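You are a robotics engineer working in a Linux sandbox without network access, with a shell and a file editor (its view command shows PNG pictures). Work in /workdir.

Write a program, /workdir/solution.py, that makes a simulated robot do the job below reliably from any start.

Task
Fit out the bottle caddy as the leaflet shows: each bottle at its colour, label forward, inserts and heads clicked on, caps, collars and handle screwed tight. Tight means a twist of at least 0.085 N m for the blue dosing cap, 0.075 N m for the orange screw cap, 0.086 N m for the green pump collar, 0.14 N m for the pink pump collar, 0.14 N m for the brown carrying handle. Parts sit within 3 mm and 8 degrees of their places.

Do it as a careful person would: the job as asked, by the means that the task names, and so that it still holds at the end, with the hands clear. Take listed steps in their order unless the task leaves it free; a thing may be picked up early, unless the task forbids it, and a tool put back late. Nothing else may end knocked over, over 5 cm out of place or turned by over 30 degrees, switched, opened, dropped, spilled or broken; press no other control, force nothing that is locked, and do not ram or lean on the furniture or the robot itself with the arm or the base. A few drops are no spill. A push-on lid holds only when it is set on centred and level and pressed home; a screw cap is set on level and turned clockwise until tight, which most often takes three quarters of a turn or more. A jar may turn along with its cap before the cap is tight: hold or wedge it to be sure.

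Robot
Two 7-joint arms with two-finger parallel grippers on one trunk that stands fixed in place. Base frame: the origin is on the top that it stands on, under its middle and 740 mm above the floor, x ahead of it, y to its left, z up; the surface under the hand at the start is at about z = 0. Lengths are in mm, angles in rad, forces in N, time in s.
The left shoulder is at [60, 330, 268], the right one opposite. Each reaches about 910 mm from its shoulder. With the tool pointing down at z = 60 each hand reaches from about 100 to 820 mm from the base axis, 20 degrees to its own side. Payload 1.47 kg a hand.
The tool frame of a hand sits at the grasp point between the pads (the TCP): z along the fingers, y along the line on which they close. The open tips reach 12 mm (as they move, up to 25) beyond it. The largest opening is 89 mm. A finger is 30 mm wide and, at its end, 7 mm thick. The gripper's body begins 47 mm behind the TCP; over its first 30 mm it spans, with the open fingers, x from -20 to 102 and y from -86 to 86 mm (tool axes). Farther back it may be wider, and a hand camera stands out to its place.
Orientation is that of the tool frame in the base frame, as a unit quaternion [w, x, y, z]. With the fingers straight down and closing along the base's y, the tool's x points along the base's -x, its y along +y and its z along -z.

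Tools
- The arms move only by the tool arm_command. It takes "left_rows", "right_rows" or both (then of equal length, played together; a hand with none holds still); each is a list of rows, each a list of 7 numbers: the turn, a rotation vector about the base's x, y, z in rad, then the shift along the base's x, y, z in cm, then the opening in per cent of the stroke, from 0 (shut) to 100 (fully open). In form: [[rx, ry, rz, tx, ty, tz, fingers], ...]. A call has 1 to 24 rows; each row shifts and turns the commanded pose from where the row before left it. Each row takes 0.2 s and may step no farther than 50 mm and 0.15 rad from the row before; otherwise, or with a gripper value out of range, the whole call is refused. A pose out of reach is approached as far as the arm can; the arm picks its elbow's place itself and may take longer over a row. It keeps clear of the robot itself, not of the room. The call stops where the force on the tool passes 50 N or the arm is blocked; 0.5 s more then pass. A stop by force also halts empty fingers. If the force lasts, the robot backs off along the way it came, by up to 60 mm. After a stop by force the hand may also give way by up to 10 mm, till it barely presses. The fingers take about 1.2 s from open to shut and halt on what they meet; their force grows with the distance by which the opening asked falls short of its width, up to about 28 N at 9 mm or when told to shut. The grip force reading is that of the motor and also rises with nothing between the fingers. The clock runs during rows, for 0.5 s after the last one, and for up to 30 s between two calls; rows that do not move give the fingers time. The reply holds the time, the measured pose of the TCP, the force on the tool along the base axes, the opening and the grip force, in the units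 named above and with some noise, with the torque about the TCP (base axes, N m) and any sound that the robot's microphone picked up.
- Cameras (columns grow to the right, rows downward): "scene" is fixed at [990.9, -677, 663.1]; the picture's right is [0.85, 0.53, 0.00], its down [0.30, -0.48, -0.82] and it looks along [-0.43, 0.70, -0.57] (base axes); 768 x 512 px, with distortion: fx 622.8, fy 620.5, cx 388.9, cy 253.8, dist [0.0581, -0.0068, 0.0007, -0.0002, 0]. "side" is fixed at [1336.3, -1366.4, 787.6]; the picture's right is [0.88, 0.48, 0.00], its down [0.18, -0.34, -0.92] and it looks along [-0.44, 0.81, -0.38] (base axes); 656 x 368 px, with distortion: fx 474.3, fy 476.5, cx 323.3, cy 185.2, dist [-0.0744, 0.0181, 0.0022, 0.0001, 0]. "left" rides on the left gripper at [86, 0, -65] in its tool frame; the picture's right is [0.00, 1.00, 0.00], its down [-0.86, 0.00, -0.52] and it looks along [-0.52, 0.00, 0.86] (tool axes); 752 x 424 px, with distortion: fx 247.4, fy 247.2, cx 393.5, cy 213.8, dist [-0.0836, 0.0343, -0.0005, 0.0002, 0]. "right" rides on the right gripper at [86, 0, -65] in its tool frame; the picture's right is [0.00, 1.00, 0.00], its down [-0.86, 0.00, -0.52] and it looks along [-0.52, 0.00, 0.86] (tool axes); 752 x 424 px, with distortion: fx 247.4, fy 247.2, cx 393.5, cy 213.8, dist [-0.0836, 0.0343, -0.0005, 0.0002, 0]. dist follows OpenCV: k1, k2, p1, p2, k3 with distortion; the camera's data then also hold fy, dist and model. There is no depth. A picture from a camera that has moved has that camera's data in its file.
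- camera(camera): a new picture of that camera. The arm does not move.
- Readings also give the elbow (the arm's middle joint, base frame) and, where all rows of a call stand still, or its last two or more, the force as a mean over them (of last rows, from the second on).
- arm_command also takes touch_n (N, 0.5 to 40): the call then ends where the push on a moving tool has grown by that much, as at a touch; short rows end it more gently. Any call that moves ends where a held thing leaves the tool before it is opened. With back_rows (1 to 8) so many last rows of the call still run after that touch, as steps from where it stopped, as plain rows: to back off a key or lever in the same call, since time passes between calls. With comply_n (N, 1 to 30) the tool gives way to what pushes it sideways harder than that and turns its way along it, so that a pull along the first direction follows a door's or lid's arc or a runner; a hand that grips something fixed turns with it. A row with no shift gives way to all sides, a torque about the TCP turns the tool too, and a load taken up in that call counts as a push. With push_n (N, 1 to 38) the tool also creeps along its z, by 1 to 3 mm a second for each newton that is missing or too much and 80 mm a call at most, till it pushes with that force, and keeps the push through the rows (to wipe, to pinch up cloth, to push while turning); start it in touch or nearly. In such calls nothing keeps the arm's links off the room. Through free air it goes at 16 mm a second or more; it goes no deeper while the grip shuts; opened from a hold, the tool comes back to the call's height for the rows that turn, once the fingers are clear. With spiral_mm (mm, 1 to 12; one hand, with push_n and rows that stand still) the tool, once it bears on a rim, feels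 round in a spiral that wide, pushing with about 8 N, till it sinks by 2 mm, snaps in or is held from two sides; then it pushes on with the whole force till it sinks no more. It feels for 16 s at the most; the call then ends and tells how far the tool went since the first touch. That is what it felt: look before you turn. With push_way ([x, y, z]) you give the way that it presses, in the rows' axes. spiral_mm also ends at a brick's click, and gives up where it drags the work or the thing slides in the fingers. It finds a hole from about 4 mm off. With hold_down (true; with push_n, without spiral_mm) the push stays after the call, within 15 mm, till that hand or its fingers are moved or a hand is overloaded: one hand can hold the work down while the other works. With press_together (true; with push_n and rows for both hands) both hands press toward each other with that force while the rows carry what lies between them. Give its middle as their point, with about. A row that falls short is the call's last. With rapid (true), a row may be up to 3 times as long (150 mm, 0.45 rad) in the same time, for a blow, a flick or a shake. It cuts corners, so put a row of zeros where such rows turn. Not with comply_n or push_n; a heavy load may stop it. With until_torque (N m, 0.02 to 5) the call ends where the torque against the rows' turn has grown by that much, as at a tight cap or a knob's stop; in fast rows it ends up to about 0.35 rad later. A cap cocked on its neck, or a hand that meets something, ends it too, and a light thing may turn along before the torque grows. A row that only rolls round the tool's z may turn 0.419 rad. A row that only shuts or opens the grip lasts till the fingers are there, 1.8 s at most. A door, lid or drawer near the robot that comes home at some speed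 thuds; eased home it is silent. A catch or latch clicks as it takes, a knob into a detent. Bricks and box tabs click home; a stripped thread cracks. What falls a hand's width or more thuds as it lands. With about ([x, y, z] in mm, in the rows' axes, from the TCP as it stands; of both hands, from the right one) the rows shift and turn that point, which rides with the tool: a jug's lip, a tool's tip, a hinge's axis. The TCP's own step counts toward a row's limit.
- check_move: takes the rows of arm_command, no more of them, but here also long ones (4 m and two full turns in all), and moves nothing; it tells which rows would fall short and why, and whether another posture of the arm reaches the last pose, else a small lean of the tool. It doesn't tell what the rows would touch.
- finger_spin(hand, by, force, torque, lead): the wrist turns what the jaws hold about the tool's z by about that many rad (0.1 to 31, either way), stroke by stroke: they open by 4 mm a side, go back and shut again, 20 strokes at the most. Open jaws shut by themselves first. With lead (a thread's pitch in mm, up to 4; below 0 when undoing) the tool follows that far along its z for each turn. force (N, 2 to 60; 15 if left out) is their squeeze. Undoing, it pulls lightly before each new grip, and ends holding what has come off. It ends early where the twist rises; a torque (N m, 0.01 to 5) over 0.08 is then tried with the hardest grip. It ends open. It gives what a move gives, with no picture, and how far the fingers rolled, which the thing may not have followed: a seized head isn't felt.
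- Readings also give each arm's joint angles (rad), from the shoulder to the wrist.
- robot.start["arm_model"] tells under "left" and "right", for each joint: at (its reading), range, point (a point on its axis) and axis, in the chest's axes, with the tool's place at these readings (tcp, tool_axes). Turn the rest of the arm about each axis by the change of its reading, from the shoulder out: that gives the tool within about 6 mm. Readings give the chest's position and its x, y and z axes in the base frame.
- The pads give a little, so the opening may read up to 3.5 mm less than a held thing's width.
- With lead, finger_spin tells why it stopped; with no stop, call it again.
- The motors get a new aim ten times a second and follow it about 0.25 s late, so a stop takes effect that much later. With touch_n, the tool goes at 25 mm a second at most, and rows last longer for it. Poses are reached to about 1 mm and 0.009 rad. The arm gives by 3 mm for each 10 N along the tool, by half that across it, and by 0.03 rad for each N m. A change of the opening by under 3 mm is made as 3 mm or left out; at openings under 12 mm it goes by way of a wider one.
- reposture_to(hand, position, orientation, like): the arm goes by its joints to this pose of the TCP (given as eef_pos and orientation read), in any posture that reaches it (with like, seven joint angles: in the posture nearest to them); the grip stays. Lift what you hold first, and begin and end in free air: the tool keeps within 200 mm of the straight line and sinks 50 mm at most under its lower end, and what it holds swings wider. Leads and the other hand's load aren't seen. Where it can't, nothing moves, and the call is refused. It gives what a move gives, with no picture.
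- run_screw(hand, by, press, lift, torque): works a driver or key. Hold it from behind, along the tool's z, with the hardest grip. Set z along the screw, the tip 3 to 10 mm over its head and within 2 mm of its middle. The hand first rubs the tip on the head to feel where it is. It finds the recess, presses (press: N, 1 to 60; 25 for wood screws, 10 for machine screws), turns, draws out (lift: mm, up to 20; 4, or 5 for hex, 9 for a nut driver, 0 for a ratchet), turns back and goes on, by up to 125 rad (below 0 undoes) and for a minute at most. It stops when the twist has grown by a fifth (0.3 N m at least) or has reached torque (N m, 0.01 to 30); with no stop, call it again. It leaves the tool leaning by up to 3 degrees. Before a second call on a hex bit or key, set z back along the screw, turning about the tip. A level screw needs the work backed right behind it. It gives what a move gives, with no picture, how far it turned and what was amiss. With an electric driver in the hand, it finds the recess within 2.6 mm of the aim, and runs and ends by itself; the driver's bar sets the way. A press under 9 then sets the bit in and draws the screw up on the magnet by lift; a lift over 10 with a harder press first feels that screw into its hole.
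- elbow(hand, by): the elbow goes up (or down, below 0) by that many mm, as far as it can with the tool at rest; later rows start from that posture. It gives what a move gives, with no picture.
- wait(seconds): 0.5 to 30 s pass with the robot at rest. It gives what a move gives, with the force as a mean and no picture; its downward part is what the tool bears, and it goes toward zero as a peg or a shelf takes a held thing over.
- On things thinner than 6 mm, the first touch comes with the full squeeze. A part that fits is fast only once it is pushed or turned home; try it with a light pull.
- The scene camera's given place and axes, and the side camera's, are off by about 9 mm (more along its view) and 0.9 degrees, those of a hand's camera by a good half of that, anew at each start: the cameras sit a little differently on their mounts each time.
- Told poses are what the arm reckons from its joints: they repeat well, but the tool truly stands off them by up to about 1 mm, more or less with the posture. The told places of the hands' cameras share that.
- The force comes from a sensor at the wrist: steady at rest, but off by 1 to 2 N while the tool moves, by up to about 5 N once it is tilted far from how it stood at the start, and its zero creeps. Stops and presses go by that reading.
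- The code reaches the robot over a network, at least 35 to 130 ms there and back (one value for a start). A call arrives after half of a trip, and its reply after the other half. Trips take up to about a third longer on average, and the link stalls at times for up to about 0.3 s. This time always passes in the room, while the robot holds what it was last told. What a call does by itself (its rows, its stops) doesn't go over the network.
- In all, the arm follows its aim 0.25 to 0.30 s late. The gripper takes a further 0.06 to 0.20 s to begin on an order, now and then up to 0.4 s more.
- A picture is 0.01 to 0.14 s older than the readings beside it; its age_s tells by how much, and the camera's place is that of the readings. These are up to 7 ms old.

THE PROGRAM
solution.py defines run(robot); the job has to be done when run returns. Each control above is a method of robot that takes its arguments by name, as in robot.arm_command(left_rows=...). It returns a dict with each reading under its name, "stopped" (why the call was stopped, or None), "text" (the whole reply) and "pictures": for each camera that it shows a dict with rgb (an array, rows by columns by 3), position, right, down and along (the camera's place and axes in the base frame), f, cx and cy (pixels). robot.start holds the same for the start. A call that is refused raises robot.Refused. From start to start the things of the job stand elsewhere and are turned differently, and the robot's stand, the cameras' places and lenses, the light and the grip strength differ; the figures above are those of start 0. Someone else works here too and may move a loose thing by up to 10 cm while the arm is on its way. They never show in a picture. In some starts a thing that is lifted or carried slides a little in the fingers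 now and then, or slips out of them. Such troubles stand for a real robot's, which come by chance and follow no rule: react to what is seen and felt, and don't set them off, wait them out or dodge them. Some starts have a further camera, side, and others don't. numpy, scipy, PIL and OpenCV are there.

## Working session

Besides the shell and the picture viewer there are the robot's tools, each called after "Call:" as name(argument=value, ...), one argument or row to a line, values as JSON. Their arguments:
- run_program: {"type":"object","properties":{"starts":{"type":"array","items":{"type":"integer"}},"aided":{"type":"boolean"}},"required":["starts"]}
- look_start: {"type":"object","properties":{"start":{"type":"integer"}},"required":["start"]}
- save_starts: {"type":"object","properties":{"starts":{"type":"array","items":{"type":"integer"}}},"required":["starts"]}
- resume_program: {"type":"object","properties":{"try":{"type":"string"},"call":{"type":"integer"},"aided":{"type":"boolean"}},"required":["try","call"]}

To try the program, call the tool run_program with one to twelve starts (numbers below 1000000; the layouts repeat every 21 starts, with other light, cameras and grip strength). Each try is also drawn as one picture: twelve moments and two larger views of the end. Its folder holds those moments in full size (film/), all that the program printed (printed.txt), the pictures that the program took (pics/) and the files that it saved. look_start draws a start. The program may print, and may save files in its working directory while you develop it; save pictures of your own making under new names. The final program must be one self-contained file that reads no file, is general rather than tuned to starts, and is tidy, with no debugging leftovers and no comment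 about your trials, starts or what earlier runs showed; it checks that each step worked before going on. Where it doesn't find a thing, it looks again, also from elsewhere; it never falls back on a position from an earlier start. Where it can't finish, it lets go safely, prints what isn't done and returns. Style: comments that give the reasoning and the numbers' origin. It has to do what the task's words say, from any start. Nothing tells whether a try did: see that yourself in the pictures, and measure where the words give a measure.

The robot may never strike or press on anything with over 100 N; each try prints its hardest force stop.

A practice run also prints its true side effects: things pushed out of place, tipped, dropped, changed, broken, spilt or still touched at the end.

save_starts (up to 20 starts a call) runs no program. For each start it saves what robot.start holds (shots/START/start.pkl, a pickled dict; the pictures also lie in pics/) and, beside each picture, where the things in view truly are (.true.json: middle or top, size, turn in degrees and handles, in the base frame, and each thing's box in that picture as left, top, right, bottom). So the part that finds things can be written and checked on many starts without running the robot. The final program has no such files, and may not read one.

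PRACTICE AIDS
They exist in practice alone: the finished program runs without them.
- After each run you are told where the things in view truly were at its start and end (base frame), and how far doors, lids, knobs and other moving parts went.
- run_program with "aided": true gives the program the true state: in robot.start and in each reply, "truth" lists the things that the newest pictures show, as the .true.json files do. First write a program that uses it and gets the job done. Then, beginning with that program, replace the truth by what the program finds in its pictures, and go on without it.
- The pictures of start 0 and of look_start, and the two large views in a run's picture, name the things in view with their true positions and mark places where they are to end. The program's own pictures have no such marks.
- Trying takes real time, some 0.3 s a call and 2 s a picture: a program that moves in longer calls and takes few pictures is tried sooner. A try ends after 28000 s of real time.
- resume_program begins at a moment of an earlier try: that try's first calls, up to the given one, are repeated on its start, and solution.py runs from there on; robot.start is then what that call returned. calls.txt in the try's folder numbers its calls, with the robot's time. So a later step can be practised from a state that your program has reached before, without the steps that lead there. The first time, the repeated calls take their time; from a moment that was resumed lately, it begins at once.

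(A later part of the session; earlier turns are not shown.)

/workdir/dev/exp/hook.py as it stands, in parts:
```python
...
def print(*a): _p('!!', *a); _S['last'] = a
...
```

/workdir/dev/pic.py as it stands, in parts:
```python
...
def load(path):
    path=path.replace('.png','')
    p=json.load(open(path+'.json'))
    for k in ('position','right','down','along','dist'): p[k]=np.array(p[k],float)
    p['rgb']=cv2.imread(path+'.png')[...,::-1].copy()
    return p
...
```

Call:
run_program(
  starts=[147,148,149,150,151,152,153,154,155,156],
)

```text
start 147: the program ran to its end; ended at 1812 s after 1243 calls; force stops 0; side effects: none; picture: runs/041_start147/film.png
truly, at the start (base frame, mm): wooden bottle caddy middle [394.0, 64.0, 33.0], turned -107.0 degrees; blue bottle middle [405.0, -387.0, 22.0], turned -154.0 degrees; green bottle middle [501.0, -172.0, 58.0], turned -108.0 degrees; orange bottle middle [432.0, -241.0, 58.0], turned -4.0 degrees; pink bottle middle [364.0, -144.0, 58.0], turned -5.0 degrees; thin spray pump middle [399.0, 274.0, 71.0], turned 90.0 degrees; thick foam pump middle [558.0, 369.0, 20.0], turned 0.0 degrees; pale blue pour spout middle [657.0, -285.0, 15.0], turned 119.0 degrees; blue dosing cap middle [562.0, -275.0, 24.0], turned 7.0 degrees; pale orange dropper plug middle [529.0, 18.0, 17.0], turned -119.0 degrees; orange screw cap middle [538.0, -69.0, 22.0], turned -130.0 degrees; green pump collar middle [611.0, 193.0, 17.0], turned 92.0 degrees; green spray head middle [634.0, 336.0, 17.0], turned -105.0 degrees; pink pump collar middle [504.0, 273.0, 17.0], turned 90.0 degrees; pink foam head middle [476.0, 373.0, 17.0], turned -59.0 degrees; brown carrying handle middle [643.0, 102.0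, 17.0], turned 53.0 degrees
truly, at the end (base frame, mm): wooden bottle caddy middle [395.0, 65.0, 33.0], turned -107.0 degrees; blue bottle middle [430.0, 180.0, 66.0], turned -106.0 degrees; green bottle middle [410.0, 113.0, 66.0], turned -106.0 degrees; orange bottle middle [381.0, 17.0, 66.0], turned -106.0 degrees; pink bottle middle [361.0, -50.0, 66.0], turned -106.0 degrees; thin spray pump middle [411.0, 113.0, 83.0], turned 67.0 degrees; thick foam pump middle [361.0, -50.0, 83.0], turned 130.0 degrees; pale blue pour spout middle [430.0, 180.0, 119.0], turned -114.0 degrees; blue dosing cap middle [430.0, 180.0, 119.0], turned 56.0 degrees; pale orange dropper plug middle [381.0, 17.0, 117.0], turned -135.0 degrees; orange screw cap middle [381.0, 17.0, 117.0], turned -115.0 degrees; green pump collar middle [410.0, 113.0, 112.0], turned 117.0 degrees; green spray head middle [409.0, 113.0, 140.0], turned -104.0 degrees; pink pump collar middle [361.0, -50.0, 112.0], turned 49.0 degrees; pink foam head middle [355.0, -48.0, 140.0], turned -105.0 degrees; brown carrying handle middle [395.0, 65.0, 122.0], turned 86.0 degrees
The caddy is fitted out.

start 148: the program ran to its end; ended at 1847 s after 1273 calls; force stops 0; side effects: none; picture: runs/041_start148/film.png
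truly, at the start (base frame, mm): wooden bottle caddy middle [373.0, -74.0, 33.0], turned 97.0 degrees; blue bottle middle [321.0, -370.0, 58.0], turned 113.0 degrees; green bottle middle [486.0, -283.0, 58.0], turned 90.0 degrees; orange bottle middle [409.0, -451.0, 58.0], turned 112.0 degrees; pink bottle middle [386.0, -283.0, 58.0], turned 90.0 degrees; thin spray pump middle [385.0, 147.0, 71.0], turned 90.0 degrees; thick foam pump middle [504.0, 276.0, 21.0], turned -115.0 degrees; pale blue pour spout middle [613.0, -440.0, 19.0], turned -136.0 degrees; blue dosing cap middle [576.0, -355.0, 24.0], turned 90.0 degrees; pale orange dropper plug middle [481.0, -166.0, 17.0], turned 155.0 degrees; orange screw cap middle [576.0, -210.0, 22.0], turned 90.0 degrees; green pump collar middle [634.0, 67.0, 17.0], turned 77.0 degrees; green spray head middle [578.0, 186.0, 17.0], turned -148.0 degrees; pink pump collar middle [481.0, 94.0, 17.0], turned 101.0 degrees; pink foam head middle [524.0, 200.0, 17.0], turned 113.0 degrees; brown carrying handle middle [593.0, 8.0, 18.0], turned 78.0 degrees
truly, at the end (base frame, mm): wooden bottle caddy middle [372.0, -74.0, 33.0], turned 96.0 degrees; blue bottle middle [384.0, -193.0, 66.0], turned 96.0 degrees; green bottle middle [377.0, -124.0, 66.0], turned 96.0 degrees; orange bottle middle [367.0, -24.0, 66.0], turned 94.0 degrees; pink bottle middle [361.0, 46.0, 66.0], turned 96.0 degrees; thin spray pump middle [377.0, -124.0, 83.0], turned 52.0 degrees; thick foam pump middle [361.0, 46.0, 83.0], turned -43.0 degrees; pale blue pour spout middle [384.0, -193.0, 119.0], turned -101.0 degrees; blue dosing cap middle [384.0, -193.0, 119.0], turned 124.0 degrees; pale orange dropper plug middle [367.0, -24.0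, 117.0], turned -85.0 degrees; orange screw cap middle [367.0, -24.0, 117.0], turned 128.0 degrees; green pump collar middle [377.0, -124.0, 112.0], turned 81.0 degrees; green spray head middle [378.0, -124.0, 139.0], turned 99.0 degrees; pink pump collar middle [361.0, 46.0, 112.0], turned 79.0 degrees; pink foam head middle [367.0, 46.0, 140.0], turned 94.0 degrees; brown carrying handle middle [372.0, -74.0, 122.0], turned -8.0 degrees
orange insert: the orange insert is not where it was
The caddy is fitted out.

start 149: the program ran to its end; ended at 1860 s after 1228 calls; force stops 0; side effects: none; picture: runs/041_start149/film.png
truly, at the start (base frame, mm): wooden bottle caddy middle [402.0, -83.0, 33.0], turned -100.0 degrees; blue bottle middle [402.0, -378.0, 58.0], turned 90.0 degrees; green bottle middle [526.0, -257.0, 58.0], turned 9.0 degrees; orange bottle middle [503.0, -417.0, 58.0], turned -73.0 degrees; pink bottle middle [388.0, -305.0, 58.0], turned 123.0 degrees; thin spray pump middle [405.0, 137.0, 71.0], turned 90.0 degrees; thick foam pump middle [482.0, 192.0, 20.0], turned -11.0 degrees; pale blue pour spout middle [647.0, -266.0, 19.0], turned -69.0 degrees; blue dosing cap middle [572.0, -388.0, 24.0], turned -50.0 degrees; pale orange dropper plug middle [583.0, -35.0, 17.0], turned -139.0 degrees; orange screw cap middle [550.0, -159.0, 22.0], turned -172.0 degrees; green pump collar middle [562.0, 171.0, 17.0], turned -5.0 degrees; green spray head middle [573.0, 289.0, 17.0], turned 121.0 degrees; pink pump collar middle [513.0, 78.0, 17.0], turned 160.0 degrees; pink foam head middle [517.0, 216.0, 17.0], turned 90.0 degrees; brown carrying handle middle [629.0, 14.0, 19.0], turned -82.0 degrees
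truly, at the end (base frame, mm): wooden bottle caddy middle [401.0, -82.0, 33.0], turned -101.0 degrees; blue bottle middle [423.0, 36.0, 66.0], turned -100.0 degrees; green bottle middle [410.0, -33.0, 66.0], turned -104.0 degrees; orange bottle middle [391.0, -131.0, 66.0], turned -100.0 degrees; pink bottle middle [379.0, -200.0, 66.0], turned -100.0 degrees; thin spray pump middle [411.0, -33.0, 84.0], turned 69.0 degrees; thick foam pump middle [378.0, -200.0, 83.0], turned -123.0 degrees; pale blue pour spout middle [423.0, 36.0, 119.0], turned -18.0 degrees; blue dosing cap middle [423.0, 36.0, 119.0], turned 10.0 degrees; pale orange dropper plug middle [391.0, -131.0, 117.0], turned -135.0 degrees; orange screw cap middle [391.0, -131.0, 117.0], turned -150.0 degrees; green pump collar middle [410.0, -33.0, 112.0], turned 3.0 degrees; green spray head middle [409.0, -33.0, 139.0], turned -100.0 degrees; pink pump collar middle [379.0, -200.0, 112.0], turned 105.0 degrees; pink foam head middle [373.0, -199.0, 139.0], turned -101.0 degrees; brown carrying handle middle [401.0, -82.0, 122.0], turned -87.0 degrees
The caddy is fitted out.

start 150: the program ran to its end; ended at 1876 s after 1335 calls; force stops 0; side effects: none; picture: runs/041_start150/film.png
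truly, at the start (base frame, mm): wooden bottle caddy middle [420.0, 21.0, 33.0], turned 90.0 degrees; blue bottle middle [268.0, -289.0, 22.0], turned -39.0 degrees; green bottle middle [526.0, -209.0, 58.0], turned 26.0 degrees; orange bottle middle [521.0, -303.0, 58.0], turned -95.0 degrees; pink bottle middle [400.0, -210.0, 58.0], turned 135.0 degrees; thin spray pump middle [396.0, 236.0, 71.0], turned 90.0 degrees; thick foam pump middle [392.0, 360.0, 21.0], turned 92.0 degrees; pale blue pour spout middle [651.0, -346.0, 15.0], turned 124.0 degrees; blue dosing cap middle [596.0, -227.0, 24.0], turned -5.0 degrees; pale orange dropper plug middle [529.0, -20.0, 17.0], turned -65.0 degrees; orange screw cap middle [584.0, -122.0, 22.0], turned 90.0 degrees; green pump collar middle [619.0, 230.0, 17.0], turned 127.0 degrees; green spray head middle [554.0, 303.0, 17.0], turned -99.0 degrees; pink pump collar middle [525.0, 229.0, 17.0], turned -59.0 degrees; pink foam head middle [532.0, 377.0, 17.0], turned -88.0 degrees; brown carrying handle middle [606.0, 75.0, 18.0], turned -119.0 degrees
truly, at the end (base frame, mm): wooden bottle caddy middle [419.0, 21.0, 33.0], turned 89.0 degrees; blue bottle middle [417.0, -99.0, 66.0], turned 90.0 degrees; green bottle middle [419.0, -29.0, 66.0], turned 91.0 degrees; orange bottle middle [421.0, 71.0, 66.0], turned 89.0 degrees; pink bottle middle [421.0, 141.0, 66.0], turned 90.0 degrees; thin spray pump middle [418.0, -29.0, 83.0], turned 64.0 degrees; thick foam pump middle [421.0, 141.0, 83.0], turned -95.0 degrees; pale blue pour spout middle [417.0, -99.0, 119.0], turned -130.0 degrees; blue dosing cap middle [417.0, -99.0, 119.0], turned 17.0 degrees; pale orange dropper plug middle [421.0, 71.0, 117.0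], turned -50.0 degrees; orange screw cap middle [421.0, 71.0, 117.0], turned 118.0 degrees; green pump collar middle [419.0, -29.0, 112.0], turned 134.0 degrees; green spray head middle [420.0, -29.0, 140.0], turned 90.0 degrees; pink pump collar middle [421.0, 141.0, 112.0], turned -79.0 degrees; pink foam head middle [427.0, 141.0, 140.0], turned 89.0 degrees; brown carrying handle middle [419.0, 21.0, 122.0], turned -141.0 degrees
green pump: the pink pump is not where it was
The caddy is fitted out.

start 151: the program ran to its end; ended at 1990 s after 1445 calls; force stops 0; side effects: none; picture: runs/041_start151/film.png
truly, at the start (base frame, mm): wooden bottle caddy middle [394.0, 45.0, 33.0], turned 73.0 degrees; blue bottle middle [417.0, -419.0, 22.0], turned -163.0 degrees; green bottle middle [526.0, -182.0, 58.0], turned 16.0 degrees; orange bottle middle [465.0, -282.0, 58.0], turned -177.0 degrees; pink bottle middle [365.0, -184.0, 58.0], turned 170.0 degrees; thin spray pump middle [400.0, 245.0, 71.0], turned 90.0 degrees; thick foam pump middle [604.0, 401.0, 21.0], turned 2.0 degrees; pale blue pour spout middle [644.0, 65.0, 19.0], turned 138.0 degrees; blue dosing cap middle [596.0, -341.0, 24.0], turned 33.0 degrees; pale orange dropper plug middle [555.0, 77.0, 17.0], turned 37.0 degrees; orange screw cap middle [590.0, -112.0, 22.0], turned 90.0 degrees; green pump collar middle [577.0, 207.0, 17.0], turned -33.0 degrees; green spray head middle [553.0, 345.0, 17.0], turned 91.0 degrees; pink pump collar middle [513.0, 236.0, 17.0], turned 114.0 degrees; pink foam head middle [480.0, 303.0, 17.0], turned 42.0 degrees; brown carrying handle middle [575.0, 125.0, 84.0], turned 90.0 degrees
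truly, at the end (base frame, mm): wooden bottle caddy middle [395.0, 46.0, 33.0], turned 73.0 degrees; blue bottle middle [360.0, -69.0, 66.0], turned 75.0 degrees; green bottle middle [379.0, -2.0, 66.0], turned 74.0 degrees; orange bottle middle [410.0, 93.0, 66.0], turned 73.0 degrees; pink bottle middle [430.0, 161.0, 66.0], turned 73.0 degrees; thin spray pump middle [379.0, -2.0, 84.0], turned 31.0 degrees; thick foam pump middle [431.0, 161.0, 83.0], turned 1.0 degrees; pale blue pour spout middle [360.0, -69.0, 119.0], turned 122.0 degrees; blue dosing cap middle [360.0, -69.0, 119.0], turned 81.0 degrees; pale orange dropper plug middle [410.0, 93.0, 117.0], turned -133.0 degrees; orange screw cap middle [410.0, 93.0, 117.0], turned 116.0 degrees; green pump collar middle [379.0, -2.0, 112.0], turned 24.0 degrees; green spray head middle [380.0, -2.0, 139.0], turned 76.0 degrees; pink pump collar middle [430.0, 161.0, 112.0], turned 86.0 degrees; pink foam head middle [436.0, 159.0, 140.0], turned 74.0 degrees; brown carrying handle middle [395.0, 46.0, 122.0], turned 70.0 degrees
pink collar: the pink collar does not come tight
The caddy is fitted out.

start 152: the program ran to its end; ended at 1757 s after 1213 calls; force stops 0; side effects: none; picture: runs/041_start152/film.png
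truly, at the start (base frame, mm): wooden bottle caddy middle [425.0, -70.0, 33.0], turned 90.0 degrees; blue bottle middle [382.0, -395.0, 58.0], turned -59.0 degrees; green bottle middle [559.0, -273.0, 58.0], turned 6.0 degrees; orange bottle middle [484.0, -360.0, 58.0], turned 138.0 degrees; pink bottle middle [378.0, -304.0, 58.0], turned -148.0 degrees; thin spray pump middle [400.0, 145.0, 71.0], turned 90.0 degrees; thick foam pump middle [575.0, 312.0, 20.0], turned -26.0 degrees; pale blue pour spout middle [635.0, -314.0, 19.0], turned 113.0 degrees; blue dosing cap middle [578.0, -444.0, 24.0], turned -100.0 degrees; pale orange dropper plug middle [515.0, -169.0, 17.0], turned 129.0 degrees; orange screw cap middle [590.0, -212.0, 22.0], turned 90.0 degrees; green pump collar middle [657.0, 78.0, 15.0], turned 171.0 degrees; green spray head middle [612.0, 241.0, 17.0], turned -103.0 degrees; pink pump collar middle [512.0, 103.0, 17.0], turned -161.0 degrees; pink foam head middle [477.0, 215.0, 17.0], turned 105.0 degrees; brown carrying handle middle [612.0, 7.0, 22.0], turned -14.0 degrees
truly, at the end (base frame, mm): wooden bottle caddy middle [425.0, -70.0, 33.0], turned 90.0 degrees; blue bottle middle [425.0, -190.0, 66.0], turned 91.0 degrees; green bottle middle [425.0, -120.0, 66.0], turned 91.0 degrees; orange bottle middle [425.0, -20.0, 66.0], turned 91.0 degrees; pink bottle middle [426.0, 51.0, 66.0], turned 90.0 degrees; thin spray pump middle [425.0, -120.0, 84.0], turned 79.0 degrees; thick foam pump middle [427.0, 51.0, 83.0], turned -17.0 degrees; pale blue pour spout middle [425.0, -190.0, 119.0], turned 85.0 degrees; blue dosing cap middle [425.0, -190.0, 119.0], turned -68.0 degrees; orange screw cap middle [425.0, -20.0, 117.0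], turned 133.0 degrees; green pump collar middle [425.0, -120.0, 112.0], turned -122.0 degrees; green spray head middle [426.0, -120.0, 139.0], turned 90.0 degrees; pink pump collar middle [426.0, 51.0, 112.0], turned -169.0 degrees; pink foam head middle [433.0, 51.0, 140.0], turned 88.0 degrees; brown carrying handle middle [425.0, -70.0, 122.0], turned -153.0 degrees; teal t-shirt middle [289.0, -643.0, 32.0], its own corners (two of the hem, then the upper outer ends) [[285.0, -564.0, 1.0], [293.0, -636.0, 1.0], [191.0, -692.0, 1.0], [366.0, -588.0, 1.0]], the middle of its top edge [266.0, -727.0, 5.0], 20% lying open
blue insert: the blue insert is not where it was
The caddy is fitted out.

start 153: the program ran to its end; ended at 29 s after 14 calls; force stops 0; side effects: none; picture: runs/041_start153/film.png
truly, at the start (base frame, mm): wooden bottle caddy middle [425.0, -70.0, 33.0], turned 90.0 degrees; blue bottle middle [385.0, -314.0, 58.0], turned -47.0 degrees; green bottle middle [500.0, -285.0, 58.0], turned 90.0 degrees; orange bottle middle [472.0, -416.0, 58.0], turned -111.0 degrees; pink bottle middle [342.0, -233.0, 58.0], turned 175.0 degrees; thin spray pump middle [400.0, 145.0, 71.0], turned 90.0 degrees; thick foam pump middle [604.0, 230.0, 20.0], turned 3.0 degrees; pale blue pour spout middle [507.0, -232.0, 19.0], turned 91.0 degrees; blue dosing cap middle [567.0, -457.0, 24.0], turned -69.0 degrees; pale orange dropper plug middle [524.0, -62.0, 17.0], turned 51.0 degrees; orange screw cap middle [590.0, -212.0, 22.0], turned 90.0 degrees; green pump collar middle [602.0, 65.0, 17.0], turned -14.0 degrees; green spray head middle [559.0, 227.0, 17.0], turned -40.0 degrees; pink pump collar middle [476.0, 165.0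, 17.0], turned 118.0 degrees; pink foam head middle [483.0, 225.0, 17.0], turned -5.0 degrees; brown carrying handle middle [636.0, 14.0, 18.0], turned 67.0 degrees
truly, at the end (base frame, mm): wooden bottle caddy middle [425.0, -70.0, 33.0], turned 90.0 degrees; blue bottle middle [385.0, -314.0, 58.0], turned -47.0 degrees; green bottle middle [500.0, -285.0, 58.0], turned 90.0 degrees; orange bottle middle [472.0, -416.0, 58.0], turned -111.0 degrees; pink bottle middle [342.0, -233.0, 58.0], turned 175.0 degrees; thin spray pump middle [400.0, 145.0, 71.0], turned 90.0 degrees; thick foam pump middle [604.0, 230.0, 20.0], turned 3.0 degrees; pale blue pour spout middle [507.0, -232.0, 19.0], turned 91.0 degrees; blue dosing cap middle [567.0, -457.0, 24.0], turned -69.0 degrees; pale orange dropper plug middle [524.0, -62.0, 17.0], turned 51.0 degrees; orange screw cap middle [590.0, -212.0, 22.0], turned 90.0 degrees; green pump collar middle [602.0, 65.0, 17.0], turned -14.0 degrees; green spray head middle [559.0, 227.0, 17.0], turned -40.0 degrees; pink pump collar middle [476.0, 165.0, 17.0], turned 118.0 degrees; pink foam head middle [483.0, 225.0, 17.0], turned -5.0 degrees; brown carrying handle middle [636.0, 14.0, 18.0], turned 67.0 degrees
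Giving up: the right arm fell short of its aim.
Not done: blue bottle, green bottle, orange bottle, pink bottle, brown handle, blue cap, orange cap, pink collar, green collar, pink pump, green pump, pink head, green head, blue insert, orange insert.

start 154: the program ran to its end; ended at 3205 s after 2430 calls; force stops 0; side effects: none; picture: runs/041_start154/film.png
truly, at the start (base frame, mm): wooden bottle caddy middle [425.0, -70.0, 33.0], turned 90.0 degrees; blue bottle middle [363.0, -363.0, 58.0], turned -2.0 degrees; green bottle middle [500.0, -285.0, 58.0], turned 90.0 degrees; orange bottle middle [456.0, -435.0, 58.0], turned -62.0 degrees; pink bottle middle [410.0, -288.0, 58.0], turned -2.0 degrees; thin spray pump middle [400.0, 145.0, 71.0], turned 90.0 degrees; thick foam pump middle [617.0, 288.0, 21.0], turned -83.0 degrees; pale blue pour spout middle [661.0, -422.0, 14.0], turned 33.0 degrees; blue dosing cap middle [599.0, -386.0, 24.0], turned -75.0 degrees; pale orange dropper plug middle [493.0, -15.0, 17.0], turned 159.0 degrees; orange screw cap middle [539.0, -218.0, 22.0], turned -98.0 degrees; green pump collar middle [604.0, 104.0, 17.0], turned 99.0 degrees; green spray head middle [570.0, 347.0, 7.0], turned -96.0 degrees; pink pump collar middle [512.0, 104.0, 17.0], turned 54.0 degrees; pink foam head middle [527.0, 182.0, 17.0], turned 102.0 degrees; brown carrying handle middle [638.0, 12.0, 19.0], turned 82.0 degrees
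truly, at the end (base frame, mm): wooden bottle caddy middle [426.0, -70.0, 33.0], turned 90.0 degrees; blue bottle middle [425.0, -190.0, 66.0], turned 90.0 degrees; green bottle middle [426.0, -120.0, 66.0], turned 91.0 degrees; orange bottle middle [425.0, -20.0, 66.0], turned 91.0 degrees; pink bottle middle [426.0, 50.0, 66.0], turned 90.0 degrees; thin spray pump middle [426.0, -120.0, 83.0], turned 65.0 degrees; thick foam pump middle [426.0, 50.0, 83.0], turned 9.0 degrees; pale blue pour spout middle [425.0, -190.0, 119.0], turned -39.0 degrees; blue dosing cap middle [425.0, -190.0, 119.0], turned -59.0 degrees; pale orange dropper plug middle [425.0, -20.0, 117.0], turned -127.0 degrees; orange screw cap middle [425.0, -20.0, 117.0], turned -58.0 degrees; green pump collar middle [426.0, -120.0, 112.0], turned 105.0 degrees; green spray head middle [570.0, 273.0, 15.0], turned -120.0 degrees; pink pump collar middle [426.0, 50.0, 112.0], turned 37.0 degrees; pink foam head middle [432.0, 50.0, 139.0], turned 89.0 degrees; brown carrying handle middle [638.0, 13.0, 19.0], turned 93.0 degrees
green head: the green head did not come to rest where it can be gripped
green head: the green head did not come to rest where it can be gripped
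green head: the green head did not come to rest where it can be gripped
green head: the green head did not come to rest where it can be gripped
green head: the green head did not come to rest where it can be gripped
green head: the green head did not come to rest where it can be gripped
green head: the green head did not come to rest where it can be gripped
green head: no way was found to grip the green head
Giving up: the green head could not be fitted.
Not done: brown handle, green head.

start 155: the program ran to its end; ended at 1781 s after 1254 calls; force stops 0; side effects: none; picture: runs/041_start155/film.png
truly, at the start (base frame, mm): wooden bottle caddy middle [382.0, 44.0, 33.0], turned -98.0 degrees; blue bottle middle [332.0, -314.0, 58.0], turned 137.0 degrees; green bottle middle [523.0, -152.0, 58.0], turned -91.0 degrees; orange bottle middle [500.0, -221.0, 58.0], turned -156.0 degrees; pink bottle middle [377.0, -195.0, 58.0], turned 143.0 degrees; thin spray pump middle [400.0, 245.0, 71.0], turned 90.0 degrees; thick foam pump middle [621.0, 362.0, 20.0], turned -165.0 degrees; pale blue pour spout middle [622.0, -311.0, 19.0], turned 84.0 degrees; blue dosing cap middle [562.0, -355.0, 24.0], turned -43.0 degrees; pale orange dropper plug middle [498.0, -102.0, 17.0], turned 112.0 degrees; orange screw cap middle [590.0, -112.0, 22.0], turned 90.0 degrees; green pump collar middle [543.0, 168.0, 17.0], turned -142.0 degrees; green spray head middle [562.0, 319.0, 17.0], turned -179.0 degrees; pink pump collar middle [482.0, 247.0, 17.0], turned -151.0 degrees; pink foam head middle [463.0, 343.0, 17.0], turned -157.0 degrees; brown carrying handle middle [623.0, 88.0, 18.0], turned 103.0 degrees
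truly, at the end (base frame, mm): wooden bottle caddy middle [381.0, 45.0, 33.0], turned -98.0 degrees; blue bottle middle [398.0, 165.0, 66.0], turned -98.0 degrees; green bottle middle [389.0, 94.0, 66.0], turned -97.0 degrees; orange bottle middle [374.0, -4.0, 66.0], turned -100.0 degrees; pink bottle middle [364.0, -73.0, 66.0], turned -98.0 degrees; thin spray pump middle [390.0, 94.0, 83.0], turned 57.0 degrees; thick foam pump middle [364.0, -73.0, 83.0], turned 160.0 degrees; pale blue pour spout middle [398.0, 165.0, 119.0], turned 137.0 degrees; blue dosing cap middle [398.0, 165.0, 119.0], turned 12.0 degrees; orange screw cap middle [374.0, -4.0, 117.0], turned 124.0 degrees; green pump collar middle [389.0, 94.0, 112.0], turned -140.0 degrees; green spray head middle [388.0, 94.0, 139.0], turned -96.0 degrees; pink pump collar middle [364.0, -73.0, 112.0], turned 163.0 degrees; pink foam head middle [358.0, -72.0, 139.0], turned -98.0 degrees; brown carrying handle middle [381.0, 45.0, 122.0], turned -176.0 degrees; teal t-shirt middle [289.0, -543.0, 32.0], its own corners (two of the hem, then the upper outer ends) [[285.0, -464.0, 1.0], [293.0, -536.0, 1.0], [191.0, -592.0, 1.0], [366.0, -488.0, 1.0]], the middle of its top edge [266.0, -627.0, 5.0], 20% lying open
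The caddy is fitted out.

start 156: the program ran to its end; ended at 1753 s after 1233 calls; force stops 0; side effects: none; picture: runs/041_start156/film.png
truly, at the start (base frame, mm): wooden bottle caddy middle [431.0, -47.0, 33.0], turned 122.0 degrees; blue bottle middle [348.0, -434.0, 58.0], turned 20.0 degrees; green bottle middle [476.0, -286.0, 58.0], turned 90.0 degrees; orange bottle middle [491.0, -432.0, 58.0], turned 76.0 degrees; pink bottle middle [366.0, -248.0, 58.0], turned 88.0 degrees; thin spray pump middle [400.0, 145.0, 71.0], turned 90.0 degrees; thick foam pump middle [590.0, 351.0, 13.0], turned 141.0 degrees; pale blue pour spout middle [625.0, -415.0, 19.0], turned 55.0 degrees; blue dosing cap middle [561.0, -371.0, 24.0], turned -116.0 degrees; pale orange dropper plug middle [587.0, -106.0, 17.0], turned 113.0 degrees; orange screw cap middle [590.0, -212.0, 22.0], turned 90.0 degrees; green pump collar middle [646.0, 120.0, 17.0], turned -28.0 degrees; green spray head middle [639.0, 194.0, 17.0], turned 1.0 degrees; pink pump collar middle [484.0, 158.0, 17.0], turned -139.0 degrees; pink foam head middle [546.0, 270.0, 17.0], turned 81.0 degrees; brown carrying handle middle [576.0, -11.0, 22.0], turned -136.0 degrees
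truly, at the end (base frame, mm): wooden bottle caddy middle [431.0, -46.0, 33.0], turned 121.0 degrees; blue bottle middle [492.0, -149.0, 66.0], turned 122.0 degrees; green bottle middle [456.0, -89.0, 66.0], turned 121.0 degrees; orange bottle middle [405.0, -3.0, 66.0], turned 123.0 degrees; pink bottle middle [370.0, 57.0, 66.0], turned 121.0 degrees; thin spray pump middle [456.0, -90.0, 83.0], turned 42.0 degrees; thick foam pump middle [370.0, 58.0, 83.0], turned 125.0 degrees; pale blue pour spout middle [492.0, -149.0, 119.0], turned 87.0 degrees; blue dosing cap middle [492.0, -149.0, 119.0], turned -97.0 degrees; pale orange dropper plug middle [405.0, -3.0, 117.0], turned 161.0 degrees; orange screw cap middle [405.0, -3.0, 117.0], turned 135.0 degrees; green pump collar middle [456.0, -89.0, 112.0], turned -58.0 degrees; green spray head middle [457.0, -89.0, 139.0], turned 124.0 degrees; pink pump collar middle [370.0, 57.0, 112.0], turned -170.0 degrees; pink foam head middle [375.0, 61.0, 139.0], turned 121.0 degrees; brown carrying handle middle [431.0, -46.0, 122.0], turned 74.0 degrees
orange insert: the blue cap is not where it was
The caddy is fitted out.
```

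```bash
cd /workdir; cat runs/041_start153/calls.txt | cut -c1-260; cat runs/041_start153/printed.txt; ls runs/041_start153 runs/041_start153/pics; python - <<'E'
import json
for f in ('000_right','000_left'):
    d=json.load(open(f'/workdir/runs/041_start153/pics/{f}.json')); print({k:d[k] for k in ('position','along')})
E
```

```text
1 1.0 s arm_command
2 6.4 s arm_command
3 7.4 s arm_command
4 11.2 s reposture_to
5 12.1 s arm_command
6 12.9 s arm_command
7 18.1 s arm_command
8 18.9 s arm_command
9 18.9 s camera
10 22.1 s arm_command
11 22.9 s arm_command
12 23.0 s camera
13 26.0 s arm_command
14 29.1 s arm_command
Giving up: the right arm fell short of its aim.
Not done: blue bottle, green bottle, orange bottle, pink bottle, brown handle, blue cap, orange cap, pink collar, green collar, pink pump, green pump, pink head, green head, blue insert, orange insert.
runs/041_start153:
calls.txt
film
film.png
pics
printed.txt
solution.py

runs/041_start153/pics:
000_left.json
000_left.png
000_right.json
000_right.png
000_scene.json
000_scene.png
000_side.json
000_side.png
012_right.json
012_right.png
015_right.json
015_right.png
{'position': [321.8, -214.8, 341.6], 'along': [0.5169, 0.0002, -0.8561]}
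{'position': [339.1, 181.7, 328.2], 'along': [0.5162, 0.0007, -0.8565]}
```

```bash
cd /workdir; cat dev/sheet.py; awk '$2+0>1300' runs/041_start154/calls.txt | head -3 | cut -c1-200; wc -l runs/041_start154/calls.txt; sed -n 120,165p dev/src/30_arm.py
```

```text
"""contact sheet of a plain run's pictures between two robot times: sheet.py RUN t0 t1 [cols] [width] [x0 y0 x1 y1]"""
import sys, glob, json, cv2, numpy as np
run=glob.glob('/workdir/runs/'+sys.argv[1]+'*')[0]; t0,t1=map(float,sys.argv[2:4])
cols=int(sys.argv[4]) if len(sys.argv)>4 else 4; W=int(sys.argv[5]) if len(sys.argv)>5 else 376
crop=list(map(int,sys.argv[6:10]))
ims=[]
pics=iter(sorted((f for f in glob.glob(run+'/pics/*.png') if not f.split('/')[-1].startswith('000')),key=lambda f:int(f.split('/')[-1].split('_')[0])))
for l in open(run+'/calls.txt'):
    n,t,_,name=l.split()[:4]
    if name=='camera': f=next(pics,None)
    if name=='camera' and f and t0<=float(t)<=t1:
        im=cv2.imread(f); j=json.load(open(f[:-3]+'json'))
        if crop: im=im[crop[1]:crop[3],crop[0]:crop[2]]
        im=cv2.resize(im,(W,int(im.shape[0]*W/im.shape[1])),interpolation=cv2.INTER_AREA if W<im.shape[1] else cv2.INTER_CUBIC)
        p=j.get('position') or [0,0,0]
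        cv2.putText(im,f"{n} {t}s {f.split('_')[-1][0]} {np.round(p).astype(int).tolist()}",(3,13),0,0.42,(0,255,255),1)
        ims.append(im)
ims+= [ims[0]*0]*(-len(ims)%cols)
cv2.imwrite('/tmp/a.png',np.vstack([np.hstack(ims[i:i+cols]) for i in range(0,len(ims),cols)]))
print(len(ims))
946 1300.5 s arm_command
947 1300.5 s camera
948 1302.0 s arm_command
2430 runs/041_start154/calls.txt
    # Readings

    def reading(self, what):
        return np.array(self.link.readings[f"{self.name}_{what}"], float)

    @property
    def read_pose(self):
        w, x, y, z = self.reading("orientation")
        return Pose(Rotation.from_quat([x, y, z, w]).as_matrix(), self.reading("eef_pos"))

    @property
    def pose(self):
        read = self.read_pose
        return Pose(self.offset.R @ read.R, read.p + self.offset.p)

    @property
    def opening(self):
        return float(self.reading("opening"))

    @property
    def force(self):
        return self.reading("force")

    @property
    def joints(self):
        return self.reading("joint angles")

    @property
    def twist(self):
        """The torque with which something resists a clockwise turn, seen from above."""
        return float(self.reading("torque")[2])

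    def note_offset(self, picture):
        """Readings and camera data differ by a steady half millimetre; the camera's frame is used."""
        axes = np.column_stack([picture["right"], picture["down"], picture["along"]])
        tool = Pose(turn(rotvec(axes)), picture["position"]) @ NOMINAL_MOUNT.inverse()
        read = self.read_pose
        self.offset = Pose(tool.R @ read.R.T, tool.p - read.p)
        return tool

    def look(self):
        self.rest(1)     # a picture may be 0.14 s old, and the arm comes to rest late
        picture = self.link.call("camera", camera=self.name)["pictures"][self.name]
        return View(picture, self, self.note_offset(picture))

    # Paths
```

```bash
cd /workdir; md5sum solution.py dev/plain_041.py; ls; ls dev | head -100; wc -l dev/src/*.py
```

```text
5c510433891a873bc0bb9f2261b8cc25  solution.py
5c510433891a873bc0bb9f2261b8cc25  dev/plain_041.py
dev
pics
runs
shots
solution.py
start0
view
__pycache__
a_.py
build.py
cache
cal1.py
crop_layouts.py
data.py
e1.py
ed.py
exp
full.py
fuzz.py
good_034.py
hook_034.py
hooktest.py
hooktest2.py
jumps.py
layouts.py
lg.sh
lib.py
lib_old.py
mock.py
mockall.sh
mont.py
off.py
pic.py
plain.py
plain_036.py
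plain_041.py
presses.py
rv.py
sheet.py
show.py
slides.py
src
sum.sh
surveys.py
sv.sh
t_cand.py
t_exam.py
t_follow.py
t_front.py
t_last.py
t_pump.py
t_survey.py
top.py
truth.py
xb.py
   133 dev/src/00_geometry.py
   211 dev/src/10_shapes.py
   210 dev/src/20_vision.py
   104 dev/src/22_search.py
    84 dev/src/24_calibrate.py
   156 dev/src/26_parts.py
   413 dev/src/30_arm.py
   232 dev/src/40_world.py
   204 dev/src/45_plan.py
   329 dev/src/50_skills.py
   201 dev/src/60_task.py
  2277 total
```

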